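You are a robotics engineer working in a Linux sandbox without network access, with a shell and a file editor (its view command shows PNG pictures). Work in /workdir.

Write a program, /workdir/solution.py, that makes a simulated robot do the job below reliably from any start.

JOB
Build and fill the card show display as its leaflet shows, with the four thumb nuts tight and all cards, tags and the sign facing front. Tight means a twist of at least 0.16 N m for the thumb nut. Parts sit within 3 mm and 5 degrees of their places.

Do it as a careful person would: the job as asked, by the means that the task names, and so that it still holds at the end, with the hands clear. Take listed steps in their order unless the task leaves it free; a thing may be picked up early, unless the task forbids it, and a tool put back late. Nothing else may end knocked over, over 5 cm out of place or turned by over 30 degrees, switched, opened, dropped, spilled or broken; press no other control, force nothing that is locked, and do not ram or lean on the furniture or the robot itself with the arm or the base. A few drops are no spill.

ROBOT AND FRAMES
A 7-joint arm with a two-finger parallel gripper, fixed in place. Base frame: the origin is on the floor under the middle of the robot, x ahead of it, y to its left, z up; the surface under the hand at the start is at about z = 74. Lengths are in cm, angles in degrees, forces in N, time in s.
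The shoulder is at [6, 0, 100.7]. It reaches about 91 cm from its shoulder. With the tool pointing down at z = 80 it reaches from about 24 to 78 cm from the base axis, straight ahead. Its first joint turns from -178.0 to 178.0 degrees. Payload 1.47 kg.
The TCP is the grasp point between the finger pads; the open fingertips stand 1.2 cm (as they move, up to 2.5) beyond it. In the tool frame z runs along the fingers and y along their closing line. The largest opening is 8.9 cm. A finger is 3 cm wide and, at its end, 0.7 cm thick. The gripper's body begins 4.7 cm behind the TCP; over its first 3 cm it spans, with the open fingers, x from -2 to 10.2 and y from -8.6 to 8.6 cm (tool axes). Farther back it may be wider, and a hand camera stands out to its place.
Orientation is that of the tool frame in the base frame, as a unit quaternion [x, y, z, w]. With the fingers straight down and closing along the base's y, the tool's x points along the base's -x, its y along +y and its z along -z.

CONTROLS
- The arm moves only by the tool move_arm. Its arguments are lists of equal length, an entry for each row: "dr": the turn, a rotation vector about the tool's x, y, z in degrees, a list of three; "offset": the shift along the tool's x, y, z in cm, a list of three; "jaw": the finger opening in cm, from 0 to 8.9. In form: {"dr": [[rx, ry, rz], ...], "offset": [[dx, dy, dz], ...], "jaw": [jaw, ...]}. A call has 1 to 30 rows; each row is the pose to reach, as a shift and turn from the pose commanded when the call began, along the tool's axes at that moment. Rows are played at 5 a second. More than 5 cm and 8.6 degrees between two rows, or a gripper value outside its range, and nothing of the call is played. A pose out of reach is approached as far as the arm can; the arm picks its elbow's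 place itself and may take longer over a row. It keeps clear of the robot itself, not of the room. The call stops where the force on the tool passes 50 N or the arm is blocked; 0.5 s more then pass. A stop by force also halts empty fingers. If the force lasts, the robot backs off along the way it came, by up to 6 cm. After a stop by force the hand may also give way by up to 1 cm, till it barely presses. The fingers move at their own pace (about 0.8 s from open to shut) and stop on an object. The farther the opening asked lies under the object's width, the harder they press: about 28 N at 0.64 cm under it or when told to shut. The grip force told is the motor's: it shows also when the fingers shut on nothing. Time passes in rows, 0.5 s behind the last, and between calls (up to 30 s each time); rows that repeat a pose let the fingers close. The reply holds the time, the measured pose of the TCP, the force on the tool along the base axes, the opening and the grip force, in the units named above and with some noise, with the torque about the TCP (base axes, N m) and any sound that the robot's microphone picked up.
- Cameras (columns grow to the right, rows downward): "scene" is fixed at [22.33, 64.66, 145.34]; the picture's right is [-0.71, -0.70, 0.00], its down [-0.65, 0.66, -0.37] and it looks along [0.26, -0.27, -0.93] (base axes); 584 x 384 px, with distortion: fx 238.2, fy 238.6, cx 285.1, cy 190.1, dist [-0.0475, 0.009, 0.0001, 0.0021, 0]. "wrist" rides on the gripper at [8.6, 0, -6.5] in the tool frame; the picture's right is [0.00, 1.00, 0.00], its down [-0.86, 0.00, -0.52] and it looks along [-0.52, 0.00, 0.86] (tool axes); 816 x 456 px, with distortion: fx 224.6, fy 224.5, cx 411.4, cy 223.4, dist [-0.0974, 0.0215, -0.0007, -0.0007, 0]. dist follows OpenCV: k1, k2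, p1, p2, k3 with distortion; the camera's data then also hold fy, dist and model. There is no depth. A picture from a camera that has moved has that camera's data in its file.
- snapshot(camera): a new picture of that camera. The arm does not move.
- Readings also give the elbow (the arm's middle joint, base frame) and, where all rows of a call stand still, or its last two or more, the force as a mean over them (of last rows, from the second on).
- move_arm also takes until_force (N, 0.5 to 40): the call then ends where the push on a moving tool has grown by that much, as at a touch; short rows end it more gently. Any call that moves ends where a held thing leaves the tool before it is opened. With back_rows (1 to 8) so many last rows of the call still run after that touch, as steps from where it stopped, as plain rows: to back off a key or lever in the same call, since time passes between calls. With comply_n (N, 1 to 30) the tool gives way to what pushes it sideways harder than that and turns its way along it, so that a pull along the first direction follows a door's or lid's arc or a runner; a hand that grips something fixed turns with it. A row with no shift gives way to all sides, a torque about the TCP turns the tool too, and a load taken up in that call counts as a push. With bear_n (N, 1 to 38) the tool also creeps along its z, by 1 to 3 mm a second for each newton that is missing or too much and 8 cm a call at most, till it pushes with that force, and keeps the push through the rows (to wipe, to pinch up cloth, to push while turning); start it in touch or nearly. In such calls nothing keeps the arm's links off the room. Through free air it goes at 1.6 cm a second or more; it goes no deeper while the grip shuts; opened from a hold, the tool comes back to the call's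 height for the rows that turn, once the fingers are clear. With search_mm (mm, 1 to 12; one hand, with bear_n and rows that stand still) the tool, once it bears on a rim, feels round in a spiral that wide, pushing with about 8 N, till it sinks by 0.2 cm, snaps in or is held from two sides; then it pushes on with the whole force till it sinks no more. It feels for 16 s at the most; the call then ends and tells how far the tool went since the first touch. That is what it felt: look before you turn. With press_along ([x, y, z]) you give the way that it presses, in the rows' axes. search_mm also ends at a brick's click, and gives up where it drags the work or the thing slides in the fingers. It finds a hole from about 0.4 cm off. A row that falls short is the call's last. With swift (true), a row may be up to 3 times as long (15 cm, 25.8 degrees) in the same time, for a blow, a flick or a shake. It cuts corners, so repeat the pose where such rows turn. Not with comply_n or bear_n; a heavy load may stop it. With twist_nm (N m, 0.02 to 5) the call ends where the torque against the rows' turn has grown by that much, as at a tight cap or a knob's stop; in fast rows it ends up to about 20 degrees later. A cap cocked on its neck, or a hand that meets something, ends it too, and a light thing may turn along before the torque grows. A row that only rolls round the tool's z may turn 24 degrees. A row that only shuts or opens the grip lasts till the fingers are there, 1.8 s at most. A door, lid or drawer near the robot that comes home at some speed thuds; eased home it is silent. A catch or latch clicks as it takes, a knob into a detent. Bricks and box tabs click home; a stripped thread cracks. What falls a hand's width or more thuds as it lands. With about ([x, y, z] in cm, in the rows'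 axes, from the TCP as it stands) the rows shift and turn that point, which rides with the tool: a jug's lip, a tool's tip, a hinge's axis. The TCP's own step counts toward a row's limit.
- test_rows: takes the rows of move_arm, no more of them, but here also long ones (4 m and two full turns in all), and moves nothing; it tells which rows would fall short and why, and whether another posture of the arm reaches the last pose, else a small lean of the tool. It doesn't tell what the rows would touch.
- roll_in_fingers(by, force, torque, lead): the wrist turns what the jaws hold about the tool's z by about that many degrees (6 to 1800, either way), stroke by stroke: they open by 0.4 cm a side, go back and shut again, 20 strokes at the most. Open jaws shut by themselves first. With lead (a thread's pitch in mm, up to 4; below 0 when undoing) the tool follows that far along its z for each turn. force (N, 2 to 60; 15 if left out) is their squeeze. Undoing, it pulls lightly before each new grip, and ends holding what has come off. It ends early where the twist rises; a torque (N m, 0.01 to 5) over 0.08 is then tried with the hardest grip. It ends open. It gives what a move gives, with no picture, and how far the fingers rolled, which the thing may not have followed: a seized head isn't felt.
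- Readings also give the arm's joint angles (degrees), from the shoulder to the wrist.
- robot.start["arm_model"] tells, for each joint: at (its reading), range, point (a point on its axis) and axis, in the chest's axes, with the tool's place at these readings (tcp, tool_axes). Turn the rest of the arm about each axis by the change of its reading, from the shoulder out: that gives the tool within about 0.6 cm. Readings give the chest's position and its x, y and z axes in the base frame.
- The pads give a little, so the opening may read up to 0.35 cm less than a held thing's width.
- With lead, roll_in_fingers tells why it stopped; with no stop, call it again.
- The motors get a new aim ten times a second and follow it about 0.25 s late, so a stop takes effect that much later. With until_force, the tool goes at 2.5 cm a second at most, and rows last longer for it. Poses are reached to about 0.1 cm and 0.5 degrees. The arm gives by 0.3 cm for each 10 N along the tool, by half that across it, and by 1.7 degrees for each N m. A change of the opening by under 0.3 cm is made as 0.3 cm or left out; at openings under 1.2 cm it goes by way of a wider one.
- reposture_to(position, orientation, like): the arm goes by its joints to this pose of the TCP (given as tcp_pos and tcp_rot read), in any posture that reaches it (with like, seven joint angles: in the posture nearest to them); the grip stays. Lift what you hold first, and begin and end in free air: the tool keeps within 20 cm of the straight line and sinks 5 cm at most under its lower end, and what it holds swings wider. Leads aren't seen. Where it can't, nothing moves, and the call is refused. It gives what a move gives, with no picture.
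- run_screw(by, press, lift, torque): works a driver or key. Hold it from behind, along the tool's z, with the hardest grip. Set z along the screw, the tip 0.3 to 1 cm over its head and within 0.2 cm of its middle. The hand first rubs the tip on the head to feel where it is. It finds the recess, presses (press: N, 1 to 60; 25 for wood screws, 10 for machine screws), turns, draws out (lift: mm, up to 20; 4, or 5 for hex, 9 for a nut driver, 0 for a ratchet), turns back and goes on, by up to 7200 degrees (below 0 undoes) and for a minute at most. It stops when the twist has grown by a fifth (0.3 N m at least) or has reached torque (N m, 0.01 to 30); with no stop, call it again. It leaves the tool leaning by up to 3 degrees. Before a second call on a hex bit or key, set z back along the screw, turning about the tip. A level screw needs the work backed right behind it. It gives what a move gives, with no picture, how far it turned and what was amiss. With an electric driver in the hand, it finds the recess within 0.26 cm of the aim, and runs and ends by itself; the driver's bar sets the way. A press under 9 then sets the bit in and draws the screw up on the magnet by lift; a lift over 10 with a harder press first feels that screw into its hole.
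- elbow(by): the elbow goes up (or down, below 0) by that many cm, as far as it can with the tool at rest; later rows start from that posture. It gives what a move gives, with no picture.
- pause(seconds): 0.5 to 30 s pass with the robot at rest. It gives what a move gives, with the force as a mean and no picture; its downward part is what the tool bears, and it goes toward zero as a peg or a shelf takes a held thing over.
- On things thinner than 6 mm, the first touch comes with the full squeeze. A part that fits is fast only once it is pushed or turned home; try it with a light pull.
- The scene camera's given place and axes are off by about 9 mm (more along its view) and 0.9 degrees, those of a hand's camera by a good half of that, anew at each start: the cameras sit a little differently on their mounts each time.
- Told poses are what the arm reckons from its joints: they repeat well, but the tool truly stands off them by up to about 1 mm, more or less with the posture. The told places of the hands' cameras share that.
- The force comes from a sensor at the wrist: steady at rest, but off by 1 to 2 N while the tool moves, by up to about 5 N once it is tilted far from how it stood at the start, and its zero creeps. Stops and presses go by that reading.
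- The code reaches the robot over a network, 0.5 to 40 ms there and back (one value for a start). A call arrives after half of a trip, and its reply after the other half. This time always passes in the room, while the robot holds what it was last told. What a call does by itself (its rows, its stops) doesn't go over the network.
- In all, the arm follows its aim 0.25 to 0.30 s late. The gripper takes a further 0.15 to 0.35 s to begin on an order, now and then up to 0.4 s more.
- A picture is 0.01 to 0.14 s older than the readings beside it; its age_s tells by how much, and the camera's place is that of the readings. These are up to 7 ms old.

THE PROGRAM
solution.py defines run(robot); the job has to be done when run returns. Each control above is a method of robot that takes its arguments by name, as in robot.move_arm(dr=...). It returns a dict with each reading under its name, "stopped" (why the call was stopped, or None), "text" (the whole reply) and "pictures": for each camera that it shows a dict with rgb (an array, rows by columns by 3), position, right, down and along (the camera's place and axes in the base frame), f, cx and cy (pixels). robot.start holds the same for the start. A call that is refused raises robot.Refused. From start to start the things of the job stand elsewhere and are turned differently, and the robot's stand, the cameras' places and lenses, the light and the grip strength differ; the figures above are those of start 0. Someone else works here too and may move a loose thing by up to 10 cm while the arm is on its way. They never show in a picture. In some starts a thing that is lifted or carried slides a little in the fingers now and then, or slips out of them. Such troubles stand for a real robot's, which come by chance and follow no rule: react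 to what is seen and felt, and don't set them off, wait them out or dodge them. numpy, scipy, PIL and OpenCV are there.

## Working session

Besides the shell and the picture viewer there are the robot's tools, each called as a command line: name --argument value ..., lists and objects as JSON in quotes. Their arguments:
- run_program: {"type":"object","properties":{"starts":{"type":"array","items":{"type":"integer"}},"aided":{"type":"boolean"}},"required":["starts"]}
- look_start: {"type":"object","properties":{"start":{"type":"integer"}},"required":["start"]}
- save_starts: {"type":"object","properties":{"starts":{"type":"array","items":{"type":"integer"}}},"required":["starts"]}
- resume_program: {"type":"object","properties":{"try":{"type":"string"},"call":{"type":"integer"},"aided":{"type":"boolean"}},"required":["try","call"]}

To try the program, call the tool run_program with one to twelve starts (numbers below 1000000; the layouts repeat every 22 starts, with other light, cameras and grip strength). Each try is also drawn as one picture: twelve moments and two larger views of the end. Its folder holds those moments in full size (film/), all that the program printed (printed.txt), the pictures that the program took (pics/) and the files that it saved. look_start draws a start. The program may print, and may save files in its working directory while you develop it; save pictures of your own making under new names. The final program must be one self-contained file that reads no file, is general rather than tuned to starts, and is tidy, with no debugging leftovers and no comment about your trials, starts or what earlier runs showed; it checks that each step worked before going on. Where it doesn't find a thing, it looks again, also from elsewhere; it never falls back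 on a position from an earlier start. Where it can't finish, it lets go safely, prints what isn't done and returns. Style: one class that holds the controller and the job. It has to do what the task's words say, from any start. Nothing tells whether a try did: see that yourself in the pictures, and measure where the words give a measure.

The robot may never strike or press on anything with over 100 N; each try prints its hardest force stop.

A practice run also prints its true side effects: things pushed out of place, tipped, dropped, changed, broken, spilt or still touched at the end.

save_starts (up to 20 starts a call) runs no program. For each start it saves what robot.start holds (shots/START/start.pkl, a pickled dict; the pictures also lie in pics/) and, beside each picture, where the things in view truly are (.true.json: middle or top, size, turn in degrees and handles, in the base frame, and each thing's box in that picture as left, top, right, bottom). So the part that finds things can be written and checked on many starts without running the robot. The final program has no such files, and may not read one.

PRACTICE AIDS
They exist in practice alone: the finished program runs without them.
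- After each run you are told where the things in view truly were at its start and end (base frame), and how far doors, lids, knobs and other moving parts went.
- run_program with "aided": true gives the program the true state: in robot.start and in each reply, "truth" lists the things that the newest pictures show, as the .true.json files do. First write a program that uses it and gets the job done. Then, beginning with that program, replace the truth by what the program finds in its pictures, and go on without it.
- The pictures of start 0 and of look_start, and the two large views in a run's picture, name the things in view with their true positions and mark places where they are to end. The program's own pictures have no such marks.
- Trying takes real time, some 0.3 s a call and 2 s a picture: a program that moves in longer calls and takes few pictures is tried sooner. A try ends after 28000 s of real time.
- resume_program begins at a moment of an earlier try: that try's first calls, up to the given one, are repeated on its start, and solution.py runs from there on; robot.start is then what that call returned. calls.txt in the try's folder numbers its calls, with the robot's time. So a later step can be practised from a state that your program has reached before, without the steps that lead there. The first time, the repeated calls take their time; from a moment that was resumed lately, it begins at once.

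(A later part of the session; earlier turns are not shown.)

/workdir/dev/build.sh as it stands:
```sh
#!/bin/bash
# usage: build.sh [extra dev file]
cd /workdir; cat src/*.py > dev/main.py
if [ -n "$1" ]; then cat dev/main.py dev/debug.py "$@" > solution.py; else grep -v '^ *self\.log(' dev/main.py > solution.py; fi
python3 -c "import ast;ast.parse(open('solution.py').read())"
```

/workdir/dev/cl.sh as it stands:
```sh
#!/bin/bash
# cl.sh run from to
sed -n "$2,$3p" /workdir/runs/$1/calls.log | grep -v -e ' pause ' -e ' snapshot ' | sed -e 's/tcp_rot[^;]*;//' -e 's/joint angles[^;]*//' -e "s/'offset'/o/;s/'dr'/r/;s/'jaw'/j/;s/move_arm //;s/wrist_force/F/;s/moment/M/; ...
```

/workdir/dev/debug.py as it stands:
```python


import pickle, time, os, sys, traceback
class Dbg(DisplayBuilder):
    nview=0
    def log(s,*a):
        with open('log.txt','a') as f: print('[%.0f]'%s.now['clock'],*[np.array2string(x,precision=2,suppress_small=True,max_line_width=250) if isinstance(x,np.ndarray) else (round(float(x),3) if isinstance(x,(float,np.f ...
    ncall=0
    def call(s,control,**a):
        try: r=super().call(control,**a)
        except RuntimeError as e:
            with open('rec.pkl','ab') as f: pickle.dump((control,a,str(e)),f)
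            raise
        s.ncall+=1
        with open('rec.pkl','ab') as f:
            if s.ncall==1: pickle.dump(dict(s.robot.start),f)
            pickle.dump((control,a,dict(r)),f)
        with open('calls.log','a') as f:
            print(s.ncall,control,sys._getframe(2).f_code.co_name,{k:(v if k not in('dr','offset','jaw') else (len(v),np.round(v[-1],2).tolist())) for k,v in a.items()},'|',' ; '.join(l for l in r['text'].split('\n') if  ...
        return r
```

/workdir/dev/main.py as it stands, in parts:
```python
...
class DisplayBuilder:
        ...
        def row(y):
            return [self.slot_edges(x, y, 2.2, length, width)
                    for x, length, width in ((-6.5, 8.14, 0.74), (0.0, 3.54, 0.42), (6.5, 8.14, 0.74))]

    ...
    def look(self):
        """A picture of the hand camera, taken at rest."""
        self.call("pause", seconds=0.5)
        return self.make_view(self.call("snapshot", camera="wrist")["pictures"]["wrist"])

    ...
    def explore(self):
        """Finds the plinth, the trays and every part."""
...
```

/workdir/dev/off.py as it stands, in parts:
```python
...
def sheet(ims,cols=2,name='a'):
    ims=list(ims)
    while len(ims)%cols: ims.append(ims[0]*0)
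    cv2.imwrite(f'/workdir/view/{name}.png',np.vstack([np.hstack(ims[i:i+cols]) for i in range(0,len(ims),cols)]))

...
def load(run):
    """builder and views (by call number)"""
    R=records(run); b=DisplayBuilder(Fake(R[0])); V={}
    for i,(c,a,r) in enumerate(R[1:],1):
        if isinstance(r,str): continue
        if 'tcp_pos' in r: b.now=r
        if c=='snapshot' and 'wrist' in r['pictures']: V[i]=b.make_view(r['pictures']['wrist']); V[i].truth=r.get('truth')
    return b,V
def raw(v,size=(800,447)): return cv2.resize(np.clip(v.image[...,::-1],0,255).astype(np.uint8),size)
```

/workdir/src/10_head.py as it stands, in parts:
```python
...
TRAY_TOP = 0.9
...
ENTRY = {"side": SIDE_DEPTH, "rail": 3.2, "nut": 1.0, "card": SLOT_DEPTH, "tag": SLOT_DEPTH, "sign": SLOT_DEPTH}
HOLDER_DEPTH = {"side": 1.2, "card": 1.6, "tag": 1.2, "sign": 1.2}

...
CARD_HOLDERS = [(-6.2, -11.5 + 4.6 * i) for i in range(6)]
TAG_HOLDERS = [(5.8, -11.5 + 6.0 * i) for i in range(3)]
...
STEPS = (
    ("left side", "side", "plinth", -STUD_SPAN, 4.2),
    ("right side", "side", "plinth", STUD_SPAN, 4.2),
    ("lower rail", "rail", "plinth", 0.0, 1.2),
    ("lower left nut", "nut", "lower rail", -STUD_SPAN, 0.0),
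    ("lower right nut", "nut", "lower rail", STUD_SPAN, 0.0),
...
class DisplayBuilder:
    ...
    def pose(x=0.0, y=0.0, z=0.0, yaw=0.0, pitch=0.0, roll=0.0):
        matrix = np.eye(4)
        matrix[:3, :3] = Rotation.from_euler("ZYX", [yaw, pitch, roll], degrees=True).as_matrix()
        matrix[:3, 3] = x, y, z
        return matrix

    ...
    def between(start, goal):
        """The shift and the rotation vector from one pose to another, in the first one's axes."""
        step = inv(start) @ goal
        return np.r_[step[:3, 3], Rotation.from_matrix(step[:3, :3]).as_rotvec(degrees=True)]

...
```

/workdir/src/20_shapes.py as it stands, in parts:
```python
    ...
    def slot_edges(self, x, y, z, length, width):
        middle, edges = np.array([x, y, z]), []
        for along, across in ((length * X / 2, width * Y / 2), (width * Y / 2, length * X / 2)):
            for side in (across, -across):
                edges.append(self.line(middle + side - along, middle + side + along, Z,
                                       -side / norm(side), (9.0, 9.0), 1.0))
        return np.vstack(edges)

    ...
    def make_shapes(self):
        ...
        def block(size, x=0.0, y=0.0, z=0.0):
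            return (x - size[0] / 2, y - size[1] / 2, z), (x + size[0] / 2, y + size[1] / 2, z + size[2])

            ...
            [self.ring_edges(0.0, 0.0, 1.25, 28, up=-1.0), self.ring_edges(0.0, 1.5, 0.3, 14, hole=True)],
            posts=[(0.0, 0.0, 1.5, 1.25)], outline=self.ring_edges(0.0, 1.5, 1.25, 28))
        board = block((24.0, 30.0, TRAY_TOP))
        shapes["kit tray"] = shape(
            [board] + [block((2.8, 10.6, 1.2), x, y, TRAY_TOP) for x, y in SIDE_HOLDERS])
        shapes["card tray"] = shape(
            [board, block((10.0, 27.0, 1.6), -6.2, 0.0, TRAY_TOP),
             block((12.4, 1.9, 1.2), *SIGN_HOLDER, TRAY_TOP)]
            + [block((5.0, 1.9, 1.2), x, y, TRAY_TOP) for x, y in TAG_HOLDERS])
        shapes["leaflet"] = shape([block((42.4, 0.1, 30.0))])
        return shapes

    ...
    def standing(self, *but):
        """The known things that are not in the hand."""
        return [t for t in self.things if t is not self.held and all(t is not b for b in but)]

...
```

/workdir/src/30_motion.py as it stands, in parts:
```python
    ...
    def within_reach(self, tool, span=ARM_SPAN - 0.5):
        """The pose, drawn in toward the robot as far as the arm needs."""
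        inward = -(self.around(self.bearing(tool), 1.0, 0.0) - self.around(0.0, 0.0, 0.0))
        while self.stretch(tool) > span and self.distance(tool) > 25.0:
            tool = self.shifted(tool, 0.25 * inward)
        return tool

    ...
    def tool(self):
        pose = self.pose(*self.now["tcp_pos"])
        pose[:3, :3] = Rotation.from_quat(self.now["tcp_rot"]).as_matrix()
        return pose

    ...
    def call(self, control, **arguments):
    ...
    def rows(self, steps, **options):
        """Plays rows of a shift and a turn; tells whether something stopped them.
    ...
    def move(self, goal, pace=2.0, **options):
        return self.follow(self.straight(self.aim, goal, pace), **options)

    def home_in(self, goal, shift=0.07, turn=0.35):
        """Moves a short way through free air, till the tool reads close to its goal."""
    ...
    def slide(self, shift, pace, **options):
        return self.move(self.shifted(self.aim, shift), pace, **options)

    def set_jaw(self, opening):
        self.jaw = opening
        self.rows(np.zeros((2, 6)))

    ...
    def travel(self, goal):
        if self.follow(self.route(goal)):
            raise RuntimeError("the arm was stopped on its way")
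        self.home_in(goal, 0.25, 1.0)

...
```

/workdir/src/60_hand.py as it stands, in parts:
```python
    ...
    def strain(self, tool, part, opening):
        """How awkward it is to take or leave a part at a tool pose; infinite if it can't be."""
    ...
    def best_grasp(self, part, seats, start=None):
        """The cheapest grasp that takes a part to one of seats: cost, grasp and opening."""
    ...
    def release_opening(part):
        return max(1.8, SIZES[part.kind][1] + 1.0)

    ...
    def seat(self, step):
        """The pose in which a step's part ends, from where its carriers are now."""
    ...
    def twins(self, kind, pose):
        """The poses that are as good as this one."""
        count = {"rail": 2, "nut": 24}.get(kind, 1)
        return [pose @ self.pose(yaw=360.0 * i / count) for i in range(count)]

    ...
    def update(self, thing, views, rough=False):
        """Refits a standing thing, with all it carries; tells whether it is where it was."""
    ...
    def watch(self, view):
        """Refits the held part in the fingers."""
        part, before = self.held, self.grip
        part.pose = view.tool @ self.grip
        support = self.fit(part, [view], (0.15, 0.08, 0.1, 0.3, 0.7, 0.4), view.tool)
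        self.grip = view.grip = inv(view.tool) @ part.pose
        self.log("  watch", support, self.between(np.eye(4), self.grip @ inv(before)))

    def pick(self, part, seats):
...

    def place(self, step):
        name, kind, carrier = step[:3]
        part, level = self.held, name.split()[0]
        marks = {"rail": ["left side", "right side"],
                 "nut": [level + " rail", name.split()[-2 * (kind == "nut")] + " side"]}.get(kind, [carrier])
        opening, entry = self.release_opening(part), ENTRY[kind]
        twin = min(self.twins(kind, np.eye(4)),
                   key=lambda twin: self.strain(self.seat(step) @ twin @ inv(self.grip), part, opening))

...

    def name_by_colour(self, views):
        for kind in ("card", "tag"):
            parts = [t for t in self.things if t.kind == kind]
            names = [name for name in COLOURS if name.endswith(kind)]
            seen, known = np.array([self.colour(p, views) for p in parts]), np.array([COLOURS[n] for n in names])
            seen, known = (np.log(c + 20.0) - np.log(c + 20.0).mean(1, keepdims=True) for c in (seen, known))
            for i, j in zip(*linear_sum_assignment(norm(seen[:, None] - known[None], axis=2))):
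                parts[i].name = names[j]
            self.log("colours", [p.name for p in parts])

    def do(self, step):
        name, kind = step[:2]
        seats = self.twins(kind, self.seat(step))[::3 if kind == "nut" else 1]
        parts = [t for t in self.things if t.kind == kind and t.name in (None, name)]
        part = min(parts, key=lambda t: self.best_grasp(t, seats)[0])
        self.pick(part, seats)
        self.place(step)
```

```bash
cd /workdir; bash dev/cl.sh 010_start0 118 131 520; cat > dev/t.py <<'E'
from off import *
b,V=load('010_start0'); k=list(V); print(k)
print([t for t in V[k[-1]].truth if 'nut' in t['name'] or 'rail' in t['name']])
sheet([raw(V[i]) for i in (k[-6],k[-4],k[-2],k[-1])])
E
python3 dev/t.py
```

```text
119 follow {o: (2, [0.05, 0.06, 0.85]), r: (2, [-0.01, 0.01, 0.06]), j: (2, 0.0)} | t: 205.1 ; p: [37.22, 52.25, 84.57] ;  F: [0.5, 0.7, 0.3] ; M: [-0.1, 0.07, -0.01] ; w: 2.32 ; ff: 27.4 ; 
120 follow {o: (2, [0.03, -0.01, -0.01]), r: (2, [-0.02, -0.02, 0.06]), j: (2, 0.0)} | t: 206.1 ; p: [37.3, 52.3, 84.54] ;  F: [0.5, 0.3, 0.0] ; M: [-0.04, 0.07, 0.0] ; w: 2.32 ; ff: 27.8 ; 
121 follow {o: (2, [-0.0, -0.02, -0.02]), r: (2, [-0.02, -0.02, 0.06]), j: (2, 0.0)} | t: 207.0 ; p: [37.3, 52.31, 84.56] ;  F: [0.6, 0.2, -0.1] ; M: [-0.02, 0.09, 0.0] ; w: 2.32 ; ff: 27.8 ; 
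122 follow {o: (2, [-0.01, -0.02, -0.01]), r: (2, [-0.02, -0.02, 0.06]), j: (2, 0.0)} | t: 207.9 ; p: [37.22, 52.4, 84.64] ;  F: [0.4, 0.2, -0.4] ; M: [-0.03, 0.06, 0.0] ; w: 2.32 ; ff: 27.7 ; 
123 follow {o: (18, [0.0, 0.0, 2.0]), r: (18, [-0.0, -0.0, 0.0]), j: (18, 0.0), 'until_force': 4.0} | t: 210.0 ; p: [37.23, 52.4, 84.21] ;  F: [0.3, 0.2, 0.5] ; M: [-0.04, 0.03, -0.01] ; w: 2.32 ; ff: 27.3 ; ; stopped in row 8: the force on the tool changed by as much as was asked; the commanded pose now lies on the row's line, as far along as the tool got
124 place {o: (3, [0.0, 0.0, 0.0]), r: (3, [0.0, 0.0, 0.0]), j: (3, 0.0), 'bear_n': 8.0, 'search_mm': 4.0} | t: 227.1 ; p: [37.05, 52.32, 83.72] ;  F: [4.3, -2.4, 8.0] ; mean force: [0.54, 0.56, 7.42] ; M: [-0.31, -0.19, -0.03] ; w: 2.32 ; ff: 28.0 ; ; the tool went since the first touch: [-0.12, -0.14, -0.5]
125 roll_in_fingers do {'by': 1800.0, 'force': 15.0, 'torque': 0.22, 'lead': 1.0} | t: 292.0 ; p: [37.25, 52.43, 83.77] ;  F: [0.1, 0.6, -0.1] ; mean force: [0.1, 0.4, -0.09] ; M: [-0.08, 0.01, 0.0] ; w: 3.51 ; ff: 0.0 ; ; fingers rolled: 1080.0 ; strokes: 7
126 roll_in_fingers do {'by': 1800.0, 'force': 15.0, 'torque': 0.22, 'lead': 1.0} | t: 352.7 ; p: [37.43, 52.33, 83.72] ;  F: [-0.2, 0.4, -0.4] ; mean force: [-0.37, 0.48, -0.62] ; M: [-0.05, -0.03, 0.0] ; w: 3.51 ; ff: 0.1 ; ; fingers rolled: 900.0 ; strokes: 6
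127 roll_in_fingers do {'by': 1800.0, 'force': 15.0, 'torque': 0.22, 'lead': 1.0} | t: 385.5 ; p: [37.29, 52.36, 83.68] ;  F: [0.4, 1.1, -0.5] ; mean force: [0.39, 0.9, -0.42] ; M: [-0.17, 0.05, -0.01] ; w: 3.57 ; ff: 0.1 ; ; fingers rolled: 183.0 ; strokes: 4 ; stopped: the twist at the wrist rose to the torque asked for
128 set_jaw {o: (2, [0.0, 0.0, 0.0]), r: (2, [0.0, 0.0, 0.0]), j: (2, 3.5)} | t: 386.4 ; p: [37.3, 52.36, 83.68] ;  F: [0.3, 1.0, -0.4] ; mean force: [0.4, 0.99, -0.41] ; M: [-0.15, 0.04, -0.01] ; w: 3.57 ; ff: 0.0 ; 
129 follow {o: (6, [-0.05, -0.01, -4.0]), r: (6, [-0.0, 0.0, 0.0]), j: (6, 3.5)} | t: 388.1 ; p: [37.34, 52.36, 87.64] ;  F: [-0.1, 1.0, 0.0] ; M: [-0.15, -0.03, -0.01] ; w: 3.57 ; ff: 0.1 ; 
[5, 8, 11, 15, 18, 21, 24, 28, 31, 35, 38, 41, 48, 51, 59, 62, 69, 72, 81, 84, 95, 98, 105, 108, 115, 118, 131]
[{'name': 'slotted rail', 'centre': [68.0, 17.6, 76.0], 'size': [28.4, 2.8, 2.2], 'yaw': 45.0, 'tilt': 0, 'foot_top_z': [74.9, 77.1]}, {'name': 'slotted rail', 'centre': [41.4, 40.2, 79.5], 'size': [28.4, 2.8, 2.2], 'yaw': 108.0, 'tilt': 0, 'foot_top_z': [78.4, 80.6]}, {'name': 'thumb nut', 'centre': [37.3, 52.3, 81.3], 'size': [2.5, 2.5, 1.5], 'yaw': 158.0, 'tilt': 0, 'foot_top_z': [80.6, 82.1]}]
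```

View /workdir/view/a.png

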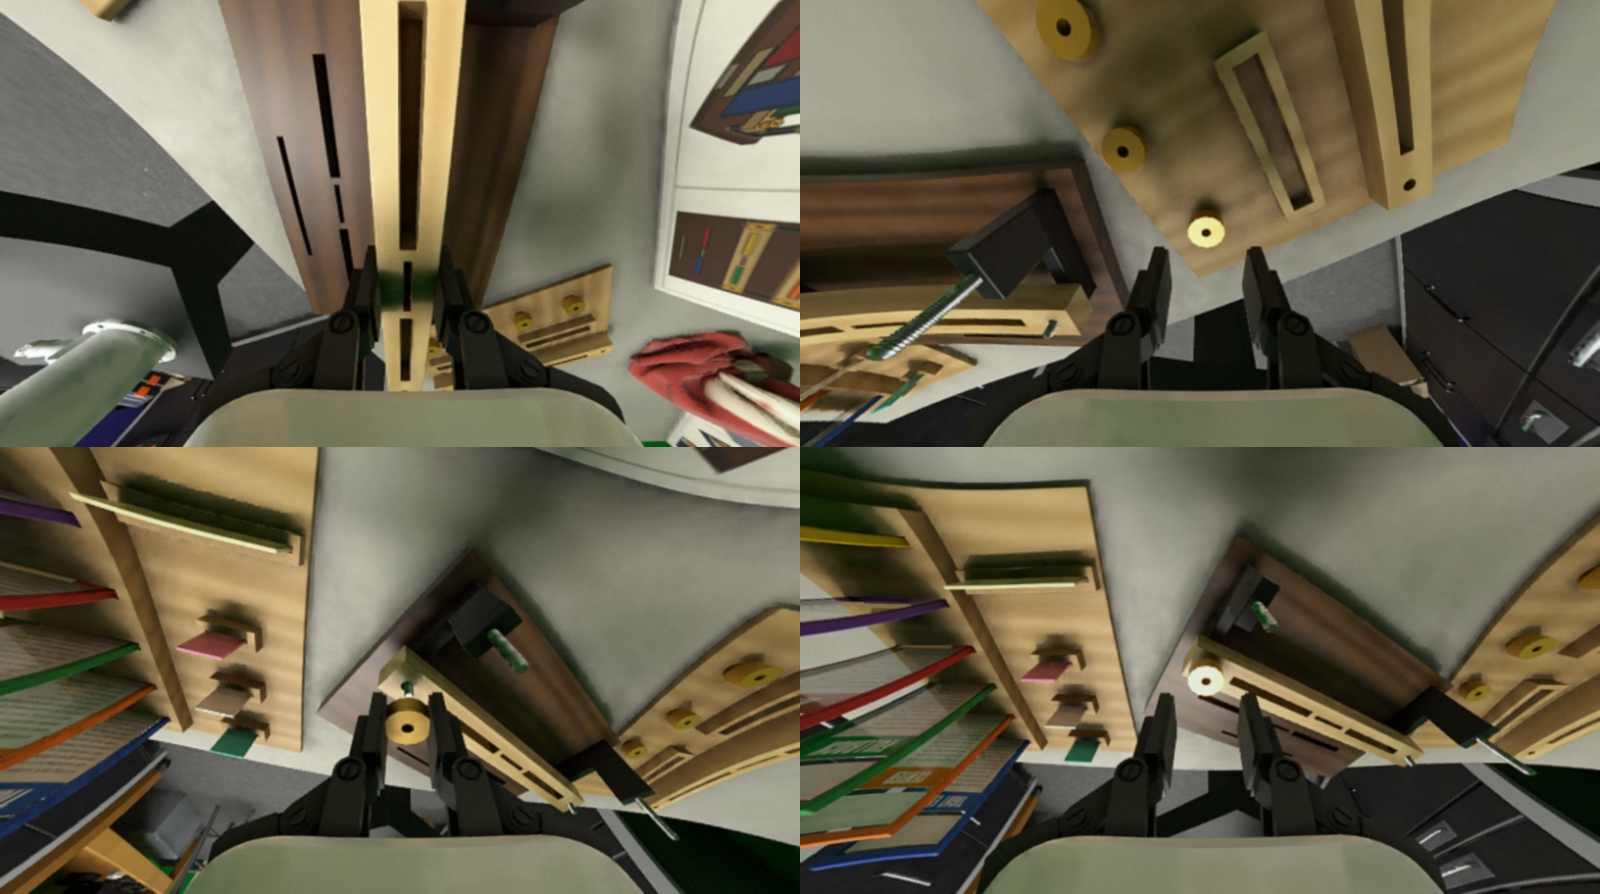

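```bash
cd /workdir; python3 - <<'E'
p='src/60_hand.py'; s=open(p).read()
a=s.index('    def place('); b=s.index('    def name_by_colour')
s=s[:a]+'''    def insert(self, seat, station, marks, entry):
        """Sets the held part into seat(); entry is how far it travels in there."""
        part, opening = self.held, self.release_opening(self.held)
        twin = min(self.twins(part.kind, np.eye(4)),
                   key=lambda twin: self.strain(seat() @ twin @ inv(self.grip), part, opening))

        def above(height, x=0.0, y=0.0):
            return seat() @ self.pose(x, y, height) @ twin @ inv(self.grip)

        def height():
            return self.between(seat(), self.tool() @ self.grip)[2]

        self.travel(self.within_reach(above(entry + 8.0)))
        view = self.look()
        self.watch(view)
        self.update(station, [view], rough=True)
        self.travel(above(entry + 1.2))
        for _ in range(3):
            view = self.look()
            self.watch(view)
            for mark in marks:
                self.update(mark, [view])
            miss = self.between(view.tool @ self.grip, above(entry + 1.2) @ self.grip)
            self.log("  miss", miss)
            if norm(miss[:2]) < 0.2 and norm(miss[3:]) < 0.8:
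                break
            self.home_in(above(entry + 1.2))
        for x, y in TAPS:
            self.home_in(above(entry + 0.35, x, y))
            self.log("  over", (x, y), self.between(seat() @ twin, self.tool() @ self.grip), np.array(self.now["moment"]))
            stopped = self.slide(-(entry + 1.0) * Z, 0.12, until_force=4.0)
            self.log("  down", stopped, self.between(seat() @ twin, self.tool() @ self.grip), np.array(self.now["wrist_force"]), np.array(self.now["moment"]), self.now["stopped"][:30] if stopped else "")
            if height() < 0.6 * entry or part.kind == "nut":
                break
        else:
            raise RuntimeError("it doesn't go into its seat")
        if part.kind == "nut" and height() > 0.7:
            self.rows(np.zeros((3, 6)), bear_n=8.0, search_mm=4.0)
            self.log("  search", self.between(seat() @ twin, self.tool() @ self.grip), self.now["text"].split("\\n")[-1])
        if part.kind == "nut":
            for _ in range(4):
                reply = self.call("roll_in_fingers", by=1800.0, force=15.0, torque=0.24, lead=1.0)
                self.log("  roll", reply["text"].split("]]")[-1].split("\\n"), height())
                if reply["stopped"]:
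                    break
        part.pose = seat() @ twin
        self.held = None
        self.set_jaw(opening)
        self.move(self.within_reach(self.aim @ self.pose(z=-7.0 if part.kind == "side" else -4.0)), 1.0)

    def place(self, step):
        name, kind, carrier = step[:3]
        part, plinth = self.held, self.named["plinth"]
        marks = [self.named[carrier]]
        self.insert(lambda: self.seat(step), plinth, marks, ENTRY[kind])
        self.named[name], part.name, part.carrier = part, name, self.named[carrier]
        self.update(part, [self.look()])

    def park(self, card, seats):
        """Moves a card that can only be reached aslant to a nearer slot of its rack."""
        tray = self.named["card tray"]
        slots = [self.pose(x, y, TRAY_TOP) for x, y in CARD_HOLDERS]
        free = [slot for slot in slots
                if all(norm((tray.pose @ slot - t.pose)[:3, 3]) > 2.0 for t in self.standing())]
        slot = min(free, key=lambda slot: self.best_grasp(card, [tray.pose @ slot])[0]
                   + self.best_grasp(card, seats, tray.pose @ slot)[0])
        self.pick(card, [tray.pose @ slot])
        self.insert(lambda: tray.pose @ slot, tray, [tray], HOLDER_DEPTH["card"])
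        card.carrier = tray

'''+s[b:]
s=s.replace('''        self.pick(part, seats)
        self.place(step)''','''        self.log("STEP", name)
        if kind == "card" and self.best_grasp(part, seats)[1] is None:
            self.park(part, seats)
        self.pick(part, seats)
        self.place(step)''')
open(p,'w').write(s)
p='src/10_head.py'; s=open(p).read()
s=s.replace('HOLDER_DEPTH = ','TAPS = ((0, 0), (0, 0), (0.1, 0), (-0.1, 0), (0, 0.08), (0, -0.08), (0.2, 0), (-0.2, 0), (0.1, 0.1), (-0.1, -0.1), (0.1, -0.1), (-0.1, 0.1), (0.3, 0), (-0.3, 0))\nHOLDER_DEPTH = ')
open(p,'w').write(s)
p='src/20_shapes.py'; s=open(p).read()
s=s.replace('''[block((5.0, 1.9, 1.2), x, y, TRAY_TOP) for x, y in TAG_HOLDERS])''','''[block((5.0, 1.9, 1.2), x, y, TRAY_TOP) for x, y in TAG_HOLDERS],
            [self.slot_edges(x, y, TRAY_TOP + 1.6, 8.2, 0.8) for x, y in CARD_HOLDERS])''')
open(p,'w').write(s)
E
cat > dev/r1.py <<'E'
def run(robot):
    b=Dbg(robot)
    try:
        b.explore()
        for st in STEPS:
            if st[1]!='nut': b.do(st)
    except Exception: b.log(traceback.format_exc()); print(traceback.format_exc()[-200:])
E
bash dev/build.sh dev/r1.py
```

```text
(no output)
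```

run_program --starts '[0,2,8]' --aided true

```text
start 0: the program ran to its end; ended at 635 s after 426 calls; force stops 0; side effects: show yellow is still touched; picture: runs/011_start0/film.png
truly, at the start (base frame, cm): display plinth middle [40.2, 39.7, 75.1], turned -72.0 degrees; slotted rail middle [68.0, 17.6, 76.0], turned 45.0 degrees; slotted rail middle [71.0, 7.6, 75.8], turned 27.0 degrees; stepped side middle [58.7, 17.0, 80.3], turned -45.0 degrees; stepped side middle [68.6, 26.9, 80.3], turned -45.0 degrees; red card slab middle [17.7, 71.1, 81.7], turned -45.0 degrees; blue card slab middle [8.0, 61.3, 81.7], turned -45.0 degrees; yellow card slab middle [24.3, 77.6, 81.7], turned -45.0 degrees; green card slab middle [14.5, 67.8, 81.7], turned -45.0 degrees; purple card slab middle [21.0, 74.3, 81.7], turned -45.0 degrees; orange card slab middle [11.2, 64.6, 81.7], turned -45.0 degrees; white price tag middle [20.7, 57.1, 77.0], turned -45.0 degrees; pink price tag middle [25.0, 61.3, 77.0], turned -45.0 degrees; teal price tag middle [16.5, 52.8, 77.0], turned -45.0 degrees; display sign middle [30.5, 67.1, 76.4], turned -45.0 degrees; thumb nut middle [52.0, 19.4, 75.6], turned 135.0 degrees
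truly, at the end (base frame, cm): display plinth middle [40.2, 39.7, 75.1], turned -72.0 degrees; slotted rail middle [47.0, 42.0, 83.5], turned 108.0 degrees; slotted rail middle [41.3, 40.2, 79.5], turned 108.0 degrees; stepped side middle [40.2, 53.2, 80.2], turned -72.0 degrees; stepped side middle [48.1, 28.9, 80.2], turned -72.0 degrees; red card slab middle [33.9, 44.5, 81.4], turned -72.0 degrees; blue card slab middle [37.9, 32.1, 81.4], turned -72.0 degrees; yellow card slab middle [7.3, 61.9, 83.3], turned -45.0 degrees; green card slab middle [39.0, 46.3, 85.8], turned 108.0 degrees; purple card slab middle [21.0, 74.3, 81.7], turned -45.0 degrees; orange card slab middle [11.2, 64.5, 81.7], turned -45.0 degrees; pink price tag middle [41.5, 40.3, 81.7], turned 108.0 degrees; teal price tag middle [47.0, 42.1, 85.7], turned 108.0 degrees; display sign middle [32.4, 37.2, 76.7], turned -72.0 degrees; thumb nut middle [52.0, 19.5, 75.6], turned 135.0 degrees; thumb nut middle [61.2, 28.6, 75.6], turned 135.0 degrees
^^^^^^^^^^^^^^^^^^^^^^^^^^^^^^^^^^^^^^^^^^^^^^^^^^^^^^^^^^^^
  File "solution.py", line 1121, in insert
    raise RuntimeError("it doesn't go into its seat")
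RuntimeError: it doesn't go into its seat

start 2: the program ran to its end; ended at 383 s after 259 calls; force stops 0; side effects: none; picture: runs/011_start2/film.png
truly, at the start (base frame, cm): display plinth middle [45.8, 35.6, 75.1], turned -149.0 degrees; slotted rail middle [69.5, 10.6, 76.0], turned 56.0 degrees; slotted rail middle [74.2, 7.5, 76.0], turned 56.0 degrees; stepped side middle [60.5, 8.3, 80.3], turned -34.0 degrees; stepped side middle [68.4, 19.9, 80.3], turned -34.0 degrees; red card slab middle [21.2, 60.1, 81.7], turned -54.0 degrees; blue card slab middle [10.1, 51.9, 81.7], turned -54.0 degrees; yellow card slab middle [28.7, 65.6, 81.7], turned -54.0 degrees; green card slab middle [17.5, 57.4, 81.7], turned -54.0 degrees; purple card slab middle [25.0, 62.8, 81.7], turned -54.0 degrees; orange card slab middle [13.8, 54.6, 81.7], turned -54.0 degrees; white price tag middle [22.1, 45.8, 77.0], turned -54.0 degrees; pink price tag middle [26.9, 49.4, 77.0], turned -54.0 degrees; teal price tag middle [17.3, 42.3, 77.0], turned -54.0 degrees; display sign middle [33.2, 54.3, 76.4], turned -54.0 degrees; thumb nut middle [53.5, 9.5, 75.6], turned 146.0 degrees
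truly, at the end (base frame, cm): display plinth middle [45.7, 35.6, 75.1], turned -149.0 degrees; slotted rail middle [46.3, 34.6, 79.5], turned 31.0 degrees; slotted rail middle [49.5, 29.4, 83.5], turned 31.0 degrees; stepped side middle [36.9, 25.4, 80.2], turned -148.0 degrees; stepped side middle [58.8, 38.6, 80.2], turned -149.0 degrees; red card slab middle [21.4, 59.3, 81.7], turned -52.0 degrees; blue card slab middle [10.6, 50.9, 81.7], turned -52.0 degrees; yellow card slab middle [28.7, 64.9, 81.7], turned -52.0 degrees; green card slab middle [17.8, 56.5, 81.7], turned -52.0 degrees; purple card slab middle [25.1, 62.1, 81.7], turned -52.0 degrees; orange card slab middle [14.2, 53.7, 81.7], turned -52.0 degrees; white price tag middle [22.4, 45.3, 77.5], turned -52.0 degrees; pink price tag middle [46.3, 34.7, 81.7], turned 31.0 degrees; teal price tag middle [49.4, 29.6, 85.7], turned 31.0 degrees; display sign middle [33.6, 53.6, 76.4], turned -52.0 degrees; thumb nut middle [53.5, 9.5, 75.6], turned 146.0 degrees
y", line 1174, in do
    self.pick(part, seats)
    ~~~~~~~~~^^^^^^^^^^^^^
  File "solution.py", line 1070, in pick
    raise RuntimeError("it isn't where it was")
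RuntimeError: it isn't where it was

start 8: the program ran to its end; ended at 453 s after 292 calls; force stops 0; side effects: show sign is still touched; picture: runs/011_start8/film.png
truly, at the start (base frame, cm): display plinth middle [44.5, 5.6, 75.1], turned -89.0 degrees; slotted rail middle [44.0, -31.9, 76.0], turned 2.0 degrees; slotted rail middle [44.1, -37.5, 76.0], turned 2.0 degrees; stepped side middle [36.8, -25.9, 80.3], turned -88.0 degrees; stepped side middle [50.8, -25.5, 80.3], turned -88.0 degrees; red card slab middle [47.8, 42.7, 81.7], turned -90.0 degrees; blue card slab middle [34.0, 42.7, 81.7], turned -90.0 degrees; yellow card slab middle [57.0, 42.7, 81.7], turned -90.0 degrees; green card slab middle [43.2, 42.7, 81.7], turned -90.0 degrees; purple card slab middle [52.4, 42.7, 81.7], turned -90.0 degrees; orange card slab middle [38.6, 42.7, 81.7], turned -90.0 degrees; white price tag middle [40.0, 30.7, 77.0], turned -90.0 degrees; pink price tag middle [46.0, 30.7, 77.0], turned -90.0 degrees; teal price tag middle [34.0, 30.7, 77.0], turned -90.0 degrees; display sign middle [54.0, 30.9, 76.4], turned -90.0 degrees; thumb nut middle [33.6, -19.5, 75.6], turned 92.0 degrees
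truly, at the end (base frame, cm): display plinth middle [44.5, 5.6, 75.1], turned -90.0 degrees; slotted rail middle [45.7, 5.6, 79.5], turned 90.0 degrees; slotted rail middle [51.6, 5.7, 83.5], turned 90.0 degrees; stepped side middle [48.7, -7.2, 80.2], turned -90.0 degrees; stepped side middle [48.6, 18.4, 80.2], turned -90.0 degrees; blue card slab middle [34.0, 42.8, 81.7], turned -90.0 degrees; yellow card slab middle [57.0, 42.8, 81.7], turned -90.0 degrees; white price tag middle [40.0, 5.6, 77.3], turned -89.0 degrees; pink price tag middle [45.9, 5.6, 81.7], turned 90.0 degrees; teal price tag middle [51.6, 5.8, 85.7], turned 91.0 degrees; display sign middle [36.4, 5.7, 76.8], turned -90.0 degrees; thumb nut middle [33.6, -19.5, 75.6], turned 92.0 degrees; thumb nut middle [40.1, -19.3, 75.6], turned 92.0 degrees; thumb nut middle [46.6, -19.2, 75.6], turned 92.0 degrees; thumb nut middle [53.1, -19.0, 75.6], turned 92.0 degrees; card slab board middle [45.5, 36.5, 75.2], turned -90.0 degrees
~~~~~~~^^^^^^^^^^^^^^^^^^^^^^^^^^^^^^^^^^^^^^^^^^^^^^^^^^^^^
  File "solution.py", line 1121, in insert
    raise RuntimeError("it doesn't go into its seat")
RuntimeError: it doesn't go into its seat
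```

```bash
cd /workdir; cat > dev/lg.sh <<'E'
#!/bin/bash
# lg.sh run pattern [end pattern]
sed -n "/$2/,/${3:-ZZZZ}/p" /workdir/runs/$1/log.txt | grep -v -e '^ ' | sed -e 's/  */ /g;s/\[ /[/g;s/ \]/]/g;s/stopped in row.*//;s/\([ [-]\)0\./\1./g' | cut -c1-200
E
bash dev/lg.sh 011_start0 'STEP teal' | grep -v -e lifted -e ' over' | head -150
```

```text
[267] STEP teal tag
[267] pick teal tag [. -. 4.4] .0 1.9
[275] update teal tag .952 [-.05 .05 . -. -. .4]
[280] gripped .29 [.4 .4 -.5] [. -. -.06 -.02 -. -.19]
[291] watch .65 [.02 -.03 -.04 .1 .24 -.02]
[291] update plinth .972 [-.02 -.04 -.01 .02 .01 .04]
[294] watch .75 [.02 .02 -.02 -.1 .2 .02]
[294] update upper rail .838 [-.01 -.06 . . .01 -.06]
[294] miss [-.04 -.06 -.02 .01 .56 .16]
[300] down True [.02 -.08 .63 -.19 -.12 .09] [.1 .9 .6] [-.12 . .] 
[304] update teal tag .905 [-.5 .18 -. -. -. -.81]
[304] STEP pink tag
[304] pick pink tag [. -. 4.4] .0 1.9
[311] update pink tag .909 [.01 -.01 -. .01 -. -.28]
[317] gripped .29 [-.2 .6 -.4] [-.01 -.05 -.05 .07 -.04 -.09]
[327] watch .7 [.05 -.02 .03 .04 -.19 -.01]
[327] update plinth .977 [-.01 .02 -.02 .02 . .06]
[330] watch .65 [-.04 -. -.01 .09 .2 -.]
[330] update lower rail .831 [-.05 .02 . -. .03 .17]
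[330] miss [-.05 -.01 -.02 -.27 .41 -.19]
[336] down True [-.01 .02 1.53 .02 .12 -.38] [-.2 .7 .1] [-.16 -.03 .] 
[338] down True [-.01 -.06 1.48 .02 .12 .19] [. .7 -.4] [-.11 . .] 
[343] down True [.11 -.02 1.57 -.07 .05 .19] [-.4 .3 .3] [-.07 -.06 -.01] 
[350] down True [-.1 -.06 .57 .02 .12 .19] [-.1 .7 .] [-.12 . -.01] 
[354] update pink tag .625 [-.38 .25 . -.01 . .02]
[354] STEP white tag
[354] pick white tag [. -. 4.4] .0 1.9
[362] update white tag .909 [.02 -.02 . . . 2.51]
[367] gripped .32 [1.2 2.4 -.1] [-.01 -.05 -.05 .29 -.12 .43]
[373] watch .7 [-.03 .05 -.03 -.07 .13 .04]
[373] update plinth .932 [.03 .07 .01 .1 -. -.06]
[376] watch .75 [-.01 .01 -.03 -.01 .12 .01]
[376] update plinth .833 [-. -.03 .03 .04 -.05 .1]
[376] miss [.07 -.07 .03 .42 -.11 -.08]
[383] down True [. -. .6 .11 -.22 .08] [-.1 .5 -.2] [-.09 -.02 .] 
[387] update white tag .905 [-.37 .12 . -.01 -. -1.83]
[387] STEP sign
[387] pick None [.43 -. 4.57] 10.0 1.9
[392] update sign 1.0 [.11 -.04 . . .01 -.14]
[396] gripped .29 [.2 .6 .] [-.01 -.01 .04 -.04 -.03 .07]
[403] watch .889 [.07 -.02 -.03 .11 -.09 .37]
[403] update plinth .904 [-.01 .04 -.01 . -.05 -.11]
[406] watch .821 [.01 -.01 . .02 -.01 .04]
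[406] update plinth .881 [.02 -.02 .01 .03 . -.05]
[406] miss [. -.04 -. -.04 .25 -.02]
[410] down True [.03 .1 .59 -.01 -.01 -.07] [.4 .1 .6] [.02 . -.03] 
[415] update sign .962 [-.31 -.02 . -. -. .39]
[415] STEP blue card
[415] pick blue card [-. . 12.97] -.0 2.2
[425] update blue card .946 [-.03 .05 -.01 .02 .02 -.01]
[430] gripped .64 [-.4 .8 -.2] [.01 .05 .01 .04 -.3 .03]
[440] watch .868 [-.02 -.02 .05 .25 -.03 -.17]
[440] update plinth .639 [-.12 -.06 -.01 -.02 .01 .2]
[444] watch .848 [.14 .01 -.09 .14 .5 -.13]
[444] update plinth .701 [.09 .02 -.06 -.03 .02 -.13]
[444] miss [.35 .05 -.13 .03 -.33 -.2]
[448] watch .841 [-.04 -.03 -. -.13 -.09 .29]
[448] update plinth .778 [-. -.01 .01 . .01 .05]
[448] miss [-.12 -.05 . -.28 .2 .62]
[453] down True [-.1 -.02 .13 -.13 .35 .02] [-.2 2. .5] [.16 .08 .01] 
[457] update blue card .959 [.08 .06 .01 .01 . .45]
[457] STEP red card
[457] pick red card [.6 . 12.82] 10.0 2.2
[463] update red card .972 [.05 .01 -.01 -. .01 .24]
[468] gripped .64 [.2 1.1 .6] [.05 .01 -.03 .02 .17 -.05]
[476] watch .846 [-.09 -.01 .02 -.16 -.07 -.31]
[476] update plinth .787 [-.04 .04 -.02 -. . .08]
[478] watch .818 [.04 -. -.05 -.13 .33 -.14]
[478] update plinth .792 [.02 -. -. . -.01 -.03]
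[478] miss [.21 .01 -.03 -.08 -.53 -.37]
[481] watch .827 [.01 .02 -.04 .05 .59 -.04]
[481] update plinth .789 [.03 .03 -. . -.01 .09]
[481] miss [.18 . -.05 .11 -.47 .17]
[487] down True [-.01 .09 1.64 .17 -.06 .3] [.9 .2 .4] [-.1 .06 .] 
[492] down True [-.14 .08 1.57 .27 .32 -.29] [.3 1.6 -.4] [.01 -.02 .] 
[497] down True [.24 .03 1.62 .14 -.47 -.28] [1.5 .4 .4] [-.02 -.04 -.03] 
[505] down True [-.17 .06 .18 .35 .07 .12] [.8 .5 .7] [.01 -.02 -.01] 
[509] update red card .84 [.05 .12 . .01 . -.12]
[509] STEP green card
[509] pick green card [-. . 12.97] -.0 2.2
[514] update green card .932 [-.02 .05 -.01 .04 .01 -.16]
[521] gripped .64 [-.2 .6 -.8] [.04 .02 .01 -.06 -.1 -.21]
[533] watch .926 [-.13 .09 .04 .37 -.28 -.27]
[533] update plinth .543 [. .03 . . . -.08]
[538] watch .824 [.06 -.02 -.03 -.11 .54 .11]
[538] update lower rail .919 [.1 -.06 . -. . -.01]
[538] miss [.33 -.13 -.01 -.23 -.79 .34]
[540] watch .853 [-.02 .01 -.01 .08 -.54 -.]
[540] update lower rail .919 [-.01 -. .01 . -. .13]
[540] miss [-.09 -.01 .01 .11 .36 -.01]
[548] down True [.07 -.02 .07 -.02 -.3 .01] [. .5 .8] [-.14 -.03 .] 
[552] update green card .422 [.17 -.02 -. .04 .01 -1.28]
[552] STEP yellow card
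[552] pick yellow card [3. -. 11.68] 60.0 2.2
[558] update yellow card .85 [.93 .02 .03 .05 -. .07]
[564] gripped .64 [-.2 .3 .9] [.01 -.03 -.01 .17 .23 -.23]
[572] watch .732 [-.06 .06 .05 .11 -.31 -.27]
[572] update card tray .966 [.06 .15 .02 .04 .01 .03]
[575] watch .805 [-.04 . .03 . -.15 -.01]
[575] update card tray .919 [.06 -.11 .06 .16 -.06 -.27]
[575] miss [.08 -.02 -.04 .3 -.3 -.29]
[580] down True [-.03 .08 1.63 .28 .04 -.12] [.1 .2 .3] [.13 .08 -.04] 
[584] down True [.01 -.04 1.62 -.29 .09 -.09] [.3 .2 .5] [.11 .08 -.02] 
[587] down True [-.04 .07 1.58 .29 .43 -.05] [. .3 .6] [.03 -.05 -.07] 
[591] down True [-.05 -.05 1.65 -.27 -.07 .08] [-.3 .3 .8] [.05 -.05 -.08] 
[593] down True [.03 .17 1.65 .19 .01 -.06] [-.4 -.3 1.1] [.08 -.04 -.13] 
[599] down True [-.04 -.12 1.62 -.32 -.1 -.02] [-.2 . .3] [.12 .03 -.08] 
[604] down True [.16 .01 1.6 .17 .21 .07] [.6 -.4 .2] [.1 .04 -.06] 
[609] down True [-.28 .03 1.64 . .21 -.01] [.1 .3 1.2] [.09 .05 -.03] 
[614] down True [.1 .09 1.61 .05 -.05 -.1] [.3 .1 .9] [.08 .02 -.03] 
[617] down True [-.15 -.11 1.62 -.07 .12 .08] [. .1 .] [.1 .01 -.08] 
[620] down True [.09 -.14 1.58 .02 .32 .11] [-.3 . .6] [.23 .15 -.08] 
[626] down True [-.16 .12 1.61 -. -.07 -.19] [-.1 .3 .5] [.11 .06 -.04] 
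[630] down True [.36 -.05 1.53 -.02 -.19 -.31] [-.1 .2 -.8] [.07 .01 -.06] 
[635] down True [-.34 -.02 1.62 .04 -.01 .19] [.3 .4 1.] [.04 . -.03] 
[635] Traceback (most recent call last):
RuntimeError: it doesn't go into its seat
```

```bash
cd /workdir; bash dev/lg.sh 011_start2 'STEP teal' | grep -v -e ' over' | head -40;  bash dev/lg.sh 011_start8 'STEP sign' | head -24; for s in 0 2 8; do bash dev/lg.sh 011_start$s 'STEP left' 'STEP teal' | grep -e down -e STEP; done
```

```text
[269] STEP teal tag
[269] pick teal tag [. -. 4.4] .0 1.9
[274] update teal tag .955 [-.07 -.16 -. -.01 . -.75]
[279] gripped .29 [.1 -.1 -.4] [.04 -.01 -.01 .03 -.35 -.24]
[282] lifted .29 [-.2 . -.4]
[287] watch .414 [-.14 -.12 -.02 -.17 -.13 .16]
[287] update plinth .979 [.03 -.01 .01 .03 -.06 .08]
[290] watch .2 [-.04 -.05 . -.08 -.06 -.06]
[290] update upper rail .915 [-. -.03 -. -. . -.09]
[290] miss [.14 -.04 -.06 .11 -.2 -.03]
[293] down True [.02 -.05 1.55 -.11 .2 .03] [-.2 .1 .3] [-.01 -.01 .] 
[297] down True [.05 -. 1.56 .02 -.19 .03] [-.1 -.1 .3] [-.01 .02 .] 
[300] down True [.1 -.03 1.54 -.11 .2 .03] [. -.1 -.2] [.02 -.02 .] 
[303] down True [-.09 .02 1.54 -.01 -.3 .03] [-.4 -.1 .3] [-.01 -.01 .] 
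[306] down True [-.02 .13 1.54 -.19 .35 .03] [-.4 -.4 .2] [.01 -.02 .] 
[311] down True [.06 -.1 1.55 -.09 -.16 .03] [-.1 . .1] [-.02 .01 .] 
[316] down True [.23 .02 1.54 -.11 .21 -.08] [-.1 -.1 .1] [.01 .01 .] 
[319] down True [-.21 -.02 1.72 .02 -.19 -.08] [. -.3 .2] [.04 .02 .] 
[322] down True [.15 .12 1.71 .19 . .03] [-.1 -.3 .2] [.04 .01 .] 
[326] down True [-.08 -.05 1.71 .19 . .03] [-.5 .2 .1] [-.03 -.04 .] 
[331] down True [.09 -.12 1.73 .11 .14 .03] [-.1 -.1 .3] [.01 .03 .] 
[336] down True [-.06 .17 .73 .11 .14 .03] [-.1 -.2 .2] [.02 .02 .] 
[340] update teal tag .714 [-.33 .29 . -.01 . -.63]
[340] STEP pink tag
[340] pick pink tag [. -. 4.4] .0 1.9
[345] update pink tag .929 [-.01 .02 -. . -. .63]
[353] gripped .36 [.4 .9 -.5] [. -. .03 .05 .01 .8]
[355] lifted .33 [-.6 3.1 -5.7]
[361] watch .6 [-.1 .03 -.01 -.04 .14 .02]
[361] update plinth .926 [-.04 -.02 . . . -.06]
[364] watch .903 [-. .07 -. .14 .15 -.5]
[364] update lower rail .831 [.06 -.04 -.02 . -.04 -.07]
[364] miss [-.07 -.03 -.09 .1 .28 -.78]
[368] watch .933 [-. .03 -.01 .23 .07 -.5]
[368] update lower rail .819 [.01 . .02 -. .03 -.03]
[368] miss [-.03 -.01 -.05 -.13 .39 -.69]
[370] watch .933 [.02 . -. .14 .01 -.19]
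[370] update lower rail .935 [.01 -.02 . -. . -.01]
[370] miss [-.01 -.02 -.05 -.18 -.1 -.2]
[375] down True [.03 .02 .6 .18 .1 .2] [.1 -.3 .1] [.03 .03 .01] 
[371] STEP sign
[371] pick None [-.43 . 4.57] -10.0 1.9
[377] update sign .949 [.1 -.02 -. . -. -.09]
[382] gripped .28 [.1 -.1 .5] [-.02 .01 -.02 -.21 -.18 -.1]
[384] lifted .28 [-.2 -.1 .4]
[389] watch .773 [. .03 .01 .01 .17 -.18]
[389] update plinth .876 [-.02 .03 -.02 -.07 -.01 .09]
[392] watch .92 [-.03 .01 .02 .03 -.15 -.36]
[392] update plinth .769 [.01 -.01 -.01 -.06 -.04 -.05]
[392] miss [-.01 .01 -.03 -.22 .21 -.45]
[393] over (0, 0) [.01 .02 1.96 .17 -.29 .04] [.04 . .03]
[395] down True [-.02 .03 1.35 .18 -.12 .04] [-.1 -.3 1.3] [.08 . .02] 
[396] over (0, 0) [-.04 -.06 1.98 -.14 .2 .01] [-.04 .06 .02]
[398] down True [-.04 .02 1.36 -.14 .2 .01] [-.1 .1 .6] [. -.01 .02] 
[399] over (0.1, 0) [.1 -.02 1.98 .26 -.04 .04] [.06 -.03 .02]
[401] down True [.11 . 1.36 .18 -.12 .04] [-.3 .4 .5] [-.04 -.01 .02] 
[403] over (-.1, 0) [-.05 -.03 1.93 .01 -.12 .02] [-.1 -.03 .01]
[405] down True [-.04 -.02 1.35 .02 .04 .02] [-.5 -.5 .7] [. -.05 .02] 
[406] over (0, .08) [-.05 .05 1.92 .02 .04 .02] [-.06 .02 .02]
[408] down True [-.06 .08 1.35 -.06 .12 .01] [-.4 -.1 .8] [.04 -.01 .02] 
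[409] over (0, -.08) [.01 -.03 1.95 .1 .12 .03] [. -.03 .03]
[411] down True [-. -.07 1.35 -.06 .12 .01] [.2 -.3 .7] [.07 -.02 .03] 
[415] over (0.2, 0) [.1 . 1.96 -.08 -.04 .18] [.16 .05 .01]
[417] down True [.12 .04 1.4 .01 -.12 .02] [-.3 4. .5] [.2 -.02 .02] 
[80] STEP left side
[106] down True [-.04 .01 1.13 -.27 .24 -.18] [-.2 -.1 .] [. . .] 
[112] down True [.02 .1 1.24 .39 .02 -.18] [-.2 -.2 -.1] [-.06 .01 -.01] 
[118] down True [-.04 -. 1.16 -.01 .43 -.18] [-.1 . -.4] [-.04 .06 .] 
[126] down True [-.03 .01 -.09 .14 -.06 -.18] [. .3 .4] [-.08 . .] 
[131] STEP right side
[155] down True [-.03 -. 1.24 .4 .14 .11] [-.5 -.1 -.4] [-.01 .02 -.01] 
[159] down True [-.02 . 1.23 -.11 -.13 .18] [-.7 .2 .] [-.09 -.04 -.02] 
[164] down True [.17 .01 1.32 .29 .16 .1] [.2 .1 .3] [-.03 .01 .] 
[168] down True [-.11 .01 1.13 -.29 .02 -.2] [.5 .7 -.8] [-.07 .07 -.02] 
[174] down True [.03 .08 1.25 -.2 -.11 -.19] [-.1 .7 .2] [-.14 .02 -.03] 
[180] down True [-.05 -.06 1.22 -.29 .02 -.2] [-.2 .9 .3] [-.11 .03 -.05] 
[185] down True [.29 -.01 1.31 .27 -.06 -.15] [-.1 .7 -.4] [-.1 -.02 -.02] 
[192] down True [-.14 .01 .46 .15 -.16 -.27] [1.4 1.3 -.7] [-.06 -.02 -.04] 
[196] STEP lower rail
[226] down True [.02 -.01 . -.01 -.15 -.04] [-.4 .6 .3] [-.03 .02 .01] 
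[230] STEP upper rail
[263] down True [-.01 . -.07 -.15 .07 .18] [.1 . -.2] [-.05 .03 .] 
[267] STEP teal tag
[79] STEP left side
[107] down True [-.01 .14 1.12 .2 .22 -.36] [.5 -.7 -.2] [.09 -.02 -.08] 
[112] down True [.04 .09 1.16 .41 .08 -.11] [2.2 1.3 -1.7] [.16 -.14 -.24] 
[118] down True [.06 .08 1.02 .06 .01 -.46] [.6 .1 -1.2] [.02 -.02 -.25] 
[123] down True [-.13 .03 1.24 .09 .42 -.11] [-.1 -.3 -.8] [.04 -.01 .] 
[129] down True [-.03 .03 1.22 .1 .17 -.11] [. -.6 -.7] [.06 .03 .] 
[133] down True [.07 .06 .97 .21 -.04 -.46] [1.7 -.3 -2.2] [-.02 -.1 -.24] 
[139] down True [.13 .04 1.11 -.05 .21 -.11] [.1 -.3 -.2] [.09 .05 -.16] 
[144] down True [-.19 .01 1.17 -.04 -.05 .05] [.3 . -.1] [.06 .05 .] 
[148] down True [.13 -. 1.23 -.2 -. .05] [-.5 -.6 -.7] [. .07 -.01] 
[154] down True [-.08 .03 1.15 .3 .28 -.11] [1.1 .3 .5] [.09 .03 -.05] 
[161] down True [.09 -.01 .39 .45 .23 -.47] [1. .6 -.9] [.03 -.08 -.09] 
[165] STEP right side
[193] down True [.03 .07 -.02 .13 -.08 -.45] [.6 .3 .4] [.03 -.05 -.06] 
[197] STEP lower rail
[228] down True [.04 -.01 . -.14 -.01 -.16] [.2 . -.4] [.09 -.11 .02] 
[232] STEP upper rail
[265] down True [.03 -.03 -.05 -.07 .08 -.2] [-.2 -.1 -.2] [.09 -.11 .01] 
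[269] STEP teal tag
[78] STEP left side
[107] down True [-. .03 1.24 -.05 -.13 .12] [-.5 . .8] [.02 .01 -.02] 
[110] down True [.03 . 1.28 -.04 -.02 .12] [-.3 .7 .4] [-.04 .01 -.03] 
[115] down True [-.01 -.02 1.29 -.27 .22 .12] [-.5 -.2 .3] [.03 .04 .] 
[122] down True [-.03 .01 -.04 .18 -.02 -.23] [-.5 -.4 .7] [.02 -.01 -.01] 
[127] STEP right side
[151] down True [.08 -.04 1.3 -.09 -.03 .02] [-.1 .3 .9] [-.03 . .] 
[157] down True [-.09 -.04 1.18 -.09 -.03 .02] [-.1 .7 .4] [-.1 .1 -.01] 
[160] down True [.2 -.02 1.3 -.09 -.03 .02] [.1 .7 .8] [-.08 .04 .] 
[164] down True [-.13 -.04 1.17 -.09 .08 -.1] [-.5 .2 .4] [.04 .02 -.03] 
[167] down True [.07 .1 1.29 -.09 -.03 .02] [-.1 .2 .9] [-.01 .05 .] 
[170] down True [-.04 -.1 1.26 -.09 -.03 -.1] [.4 .9 .5] [-.05 .13 -.02] 
[176] down True [.22 . 1.28 -.09 -.15 .02] [.3 .1 .9] [. . .] 
[181] down True [-.2 -.06 -.06 -.09 -.03 .02] [. .3 .8] [. .04 -.02] 
[185] STEP lower rail
[218] down True [.04 -.07 -. .08 -.09 .15] [.3 .2 .2] [-.16 .06 -.02] 
[222] STEP upper rail
[254] down True [.01 -.03 -.05 .07 .18 -.02] [.2 -.2 .1] [.07 .06 .03] 
[257] STEP teal tag
```

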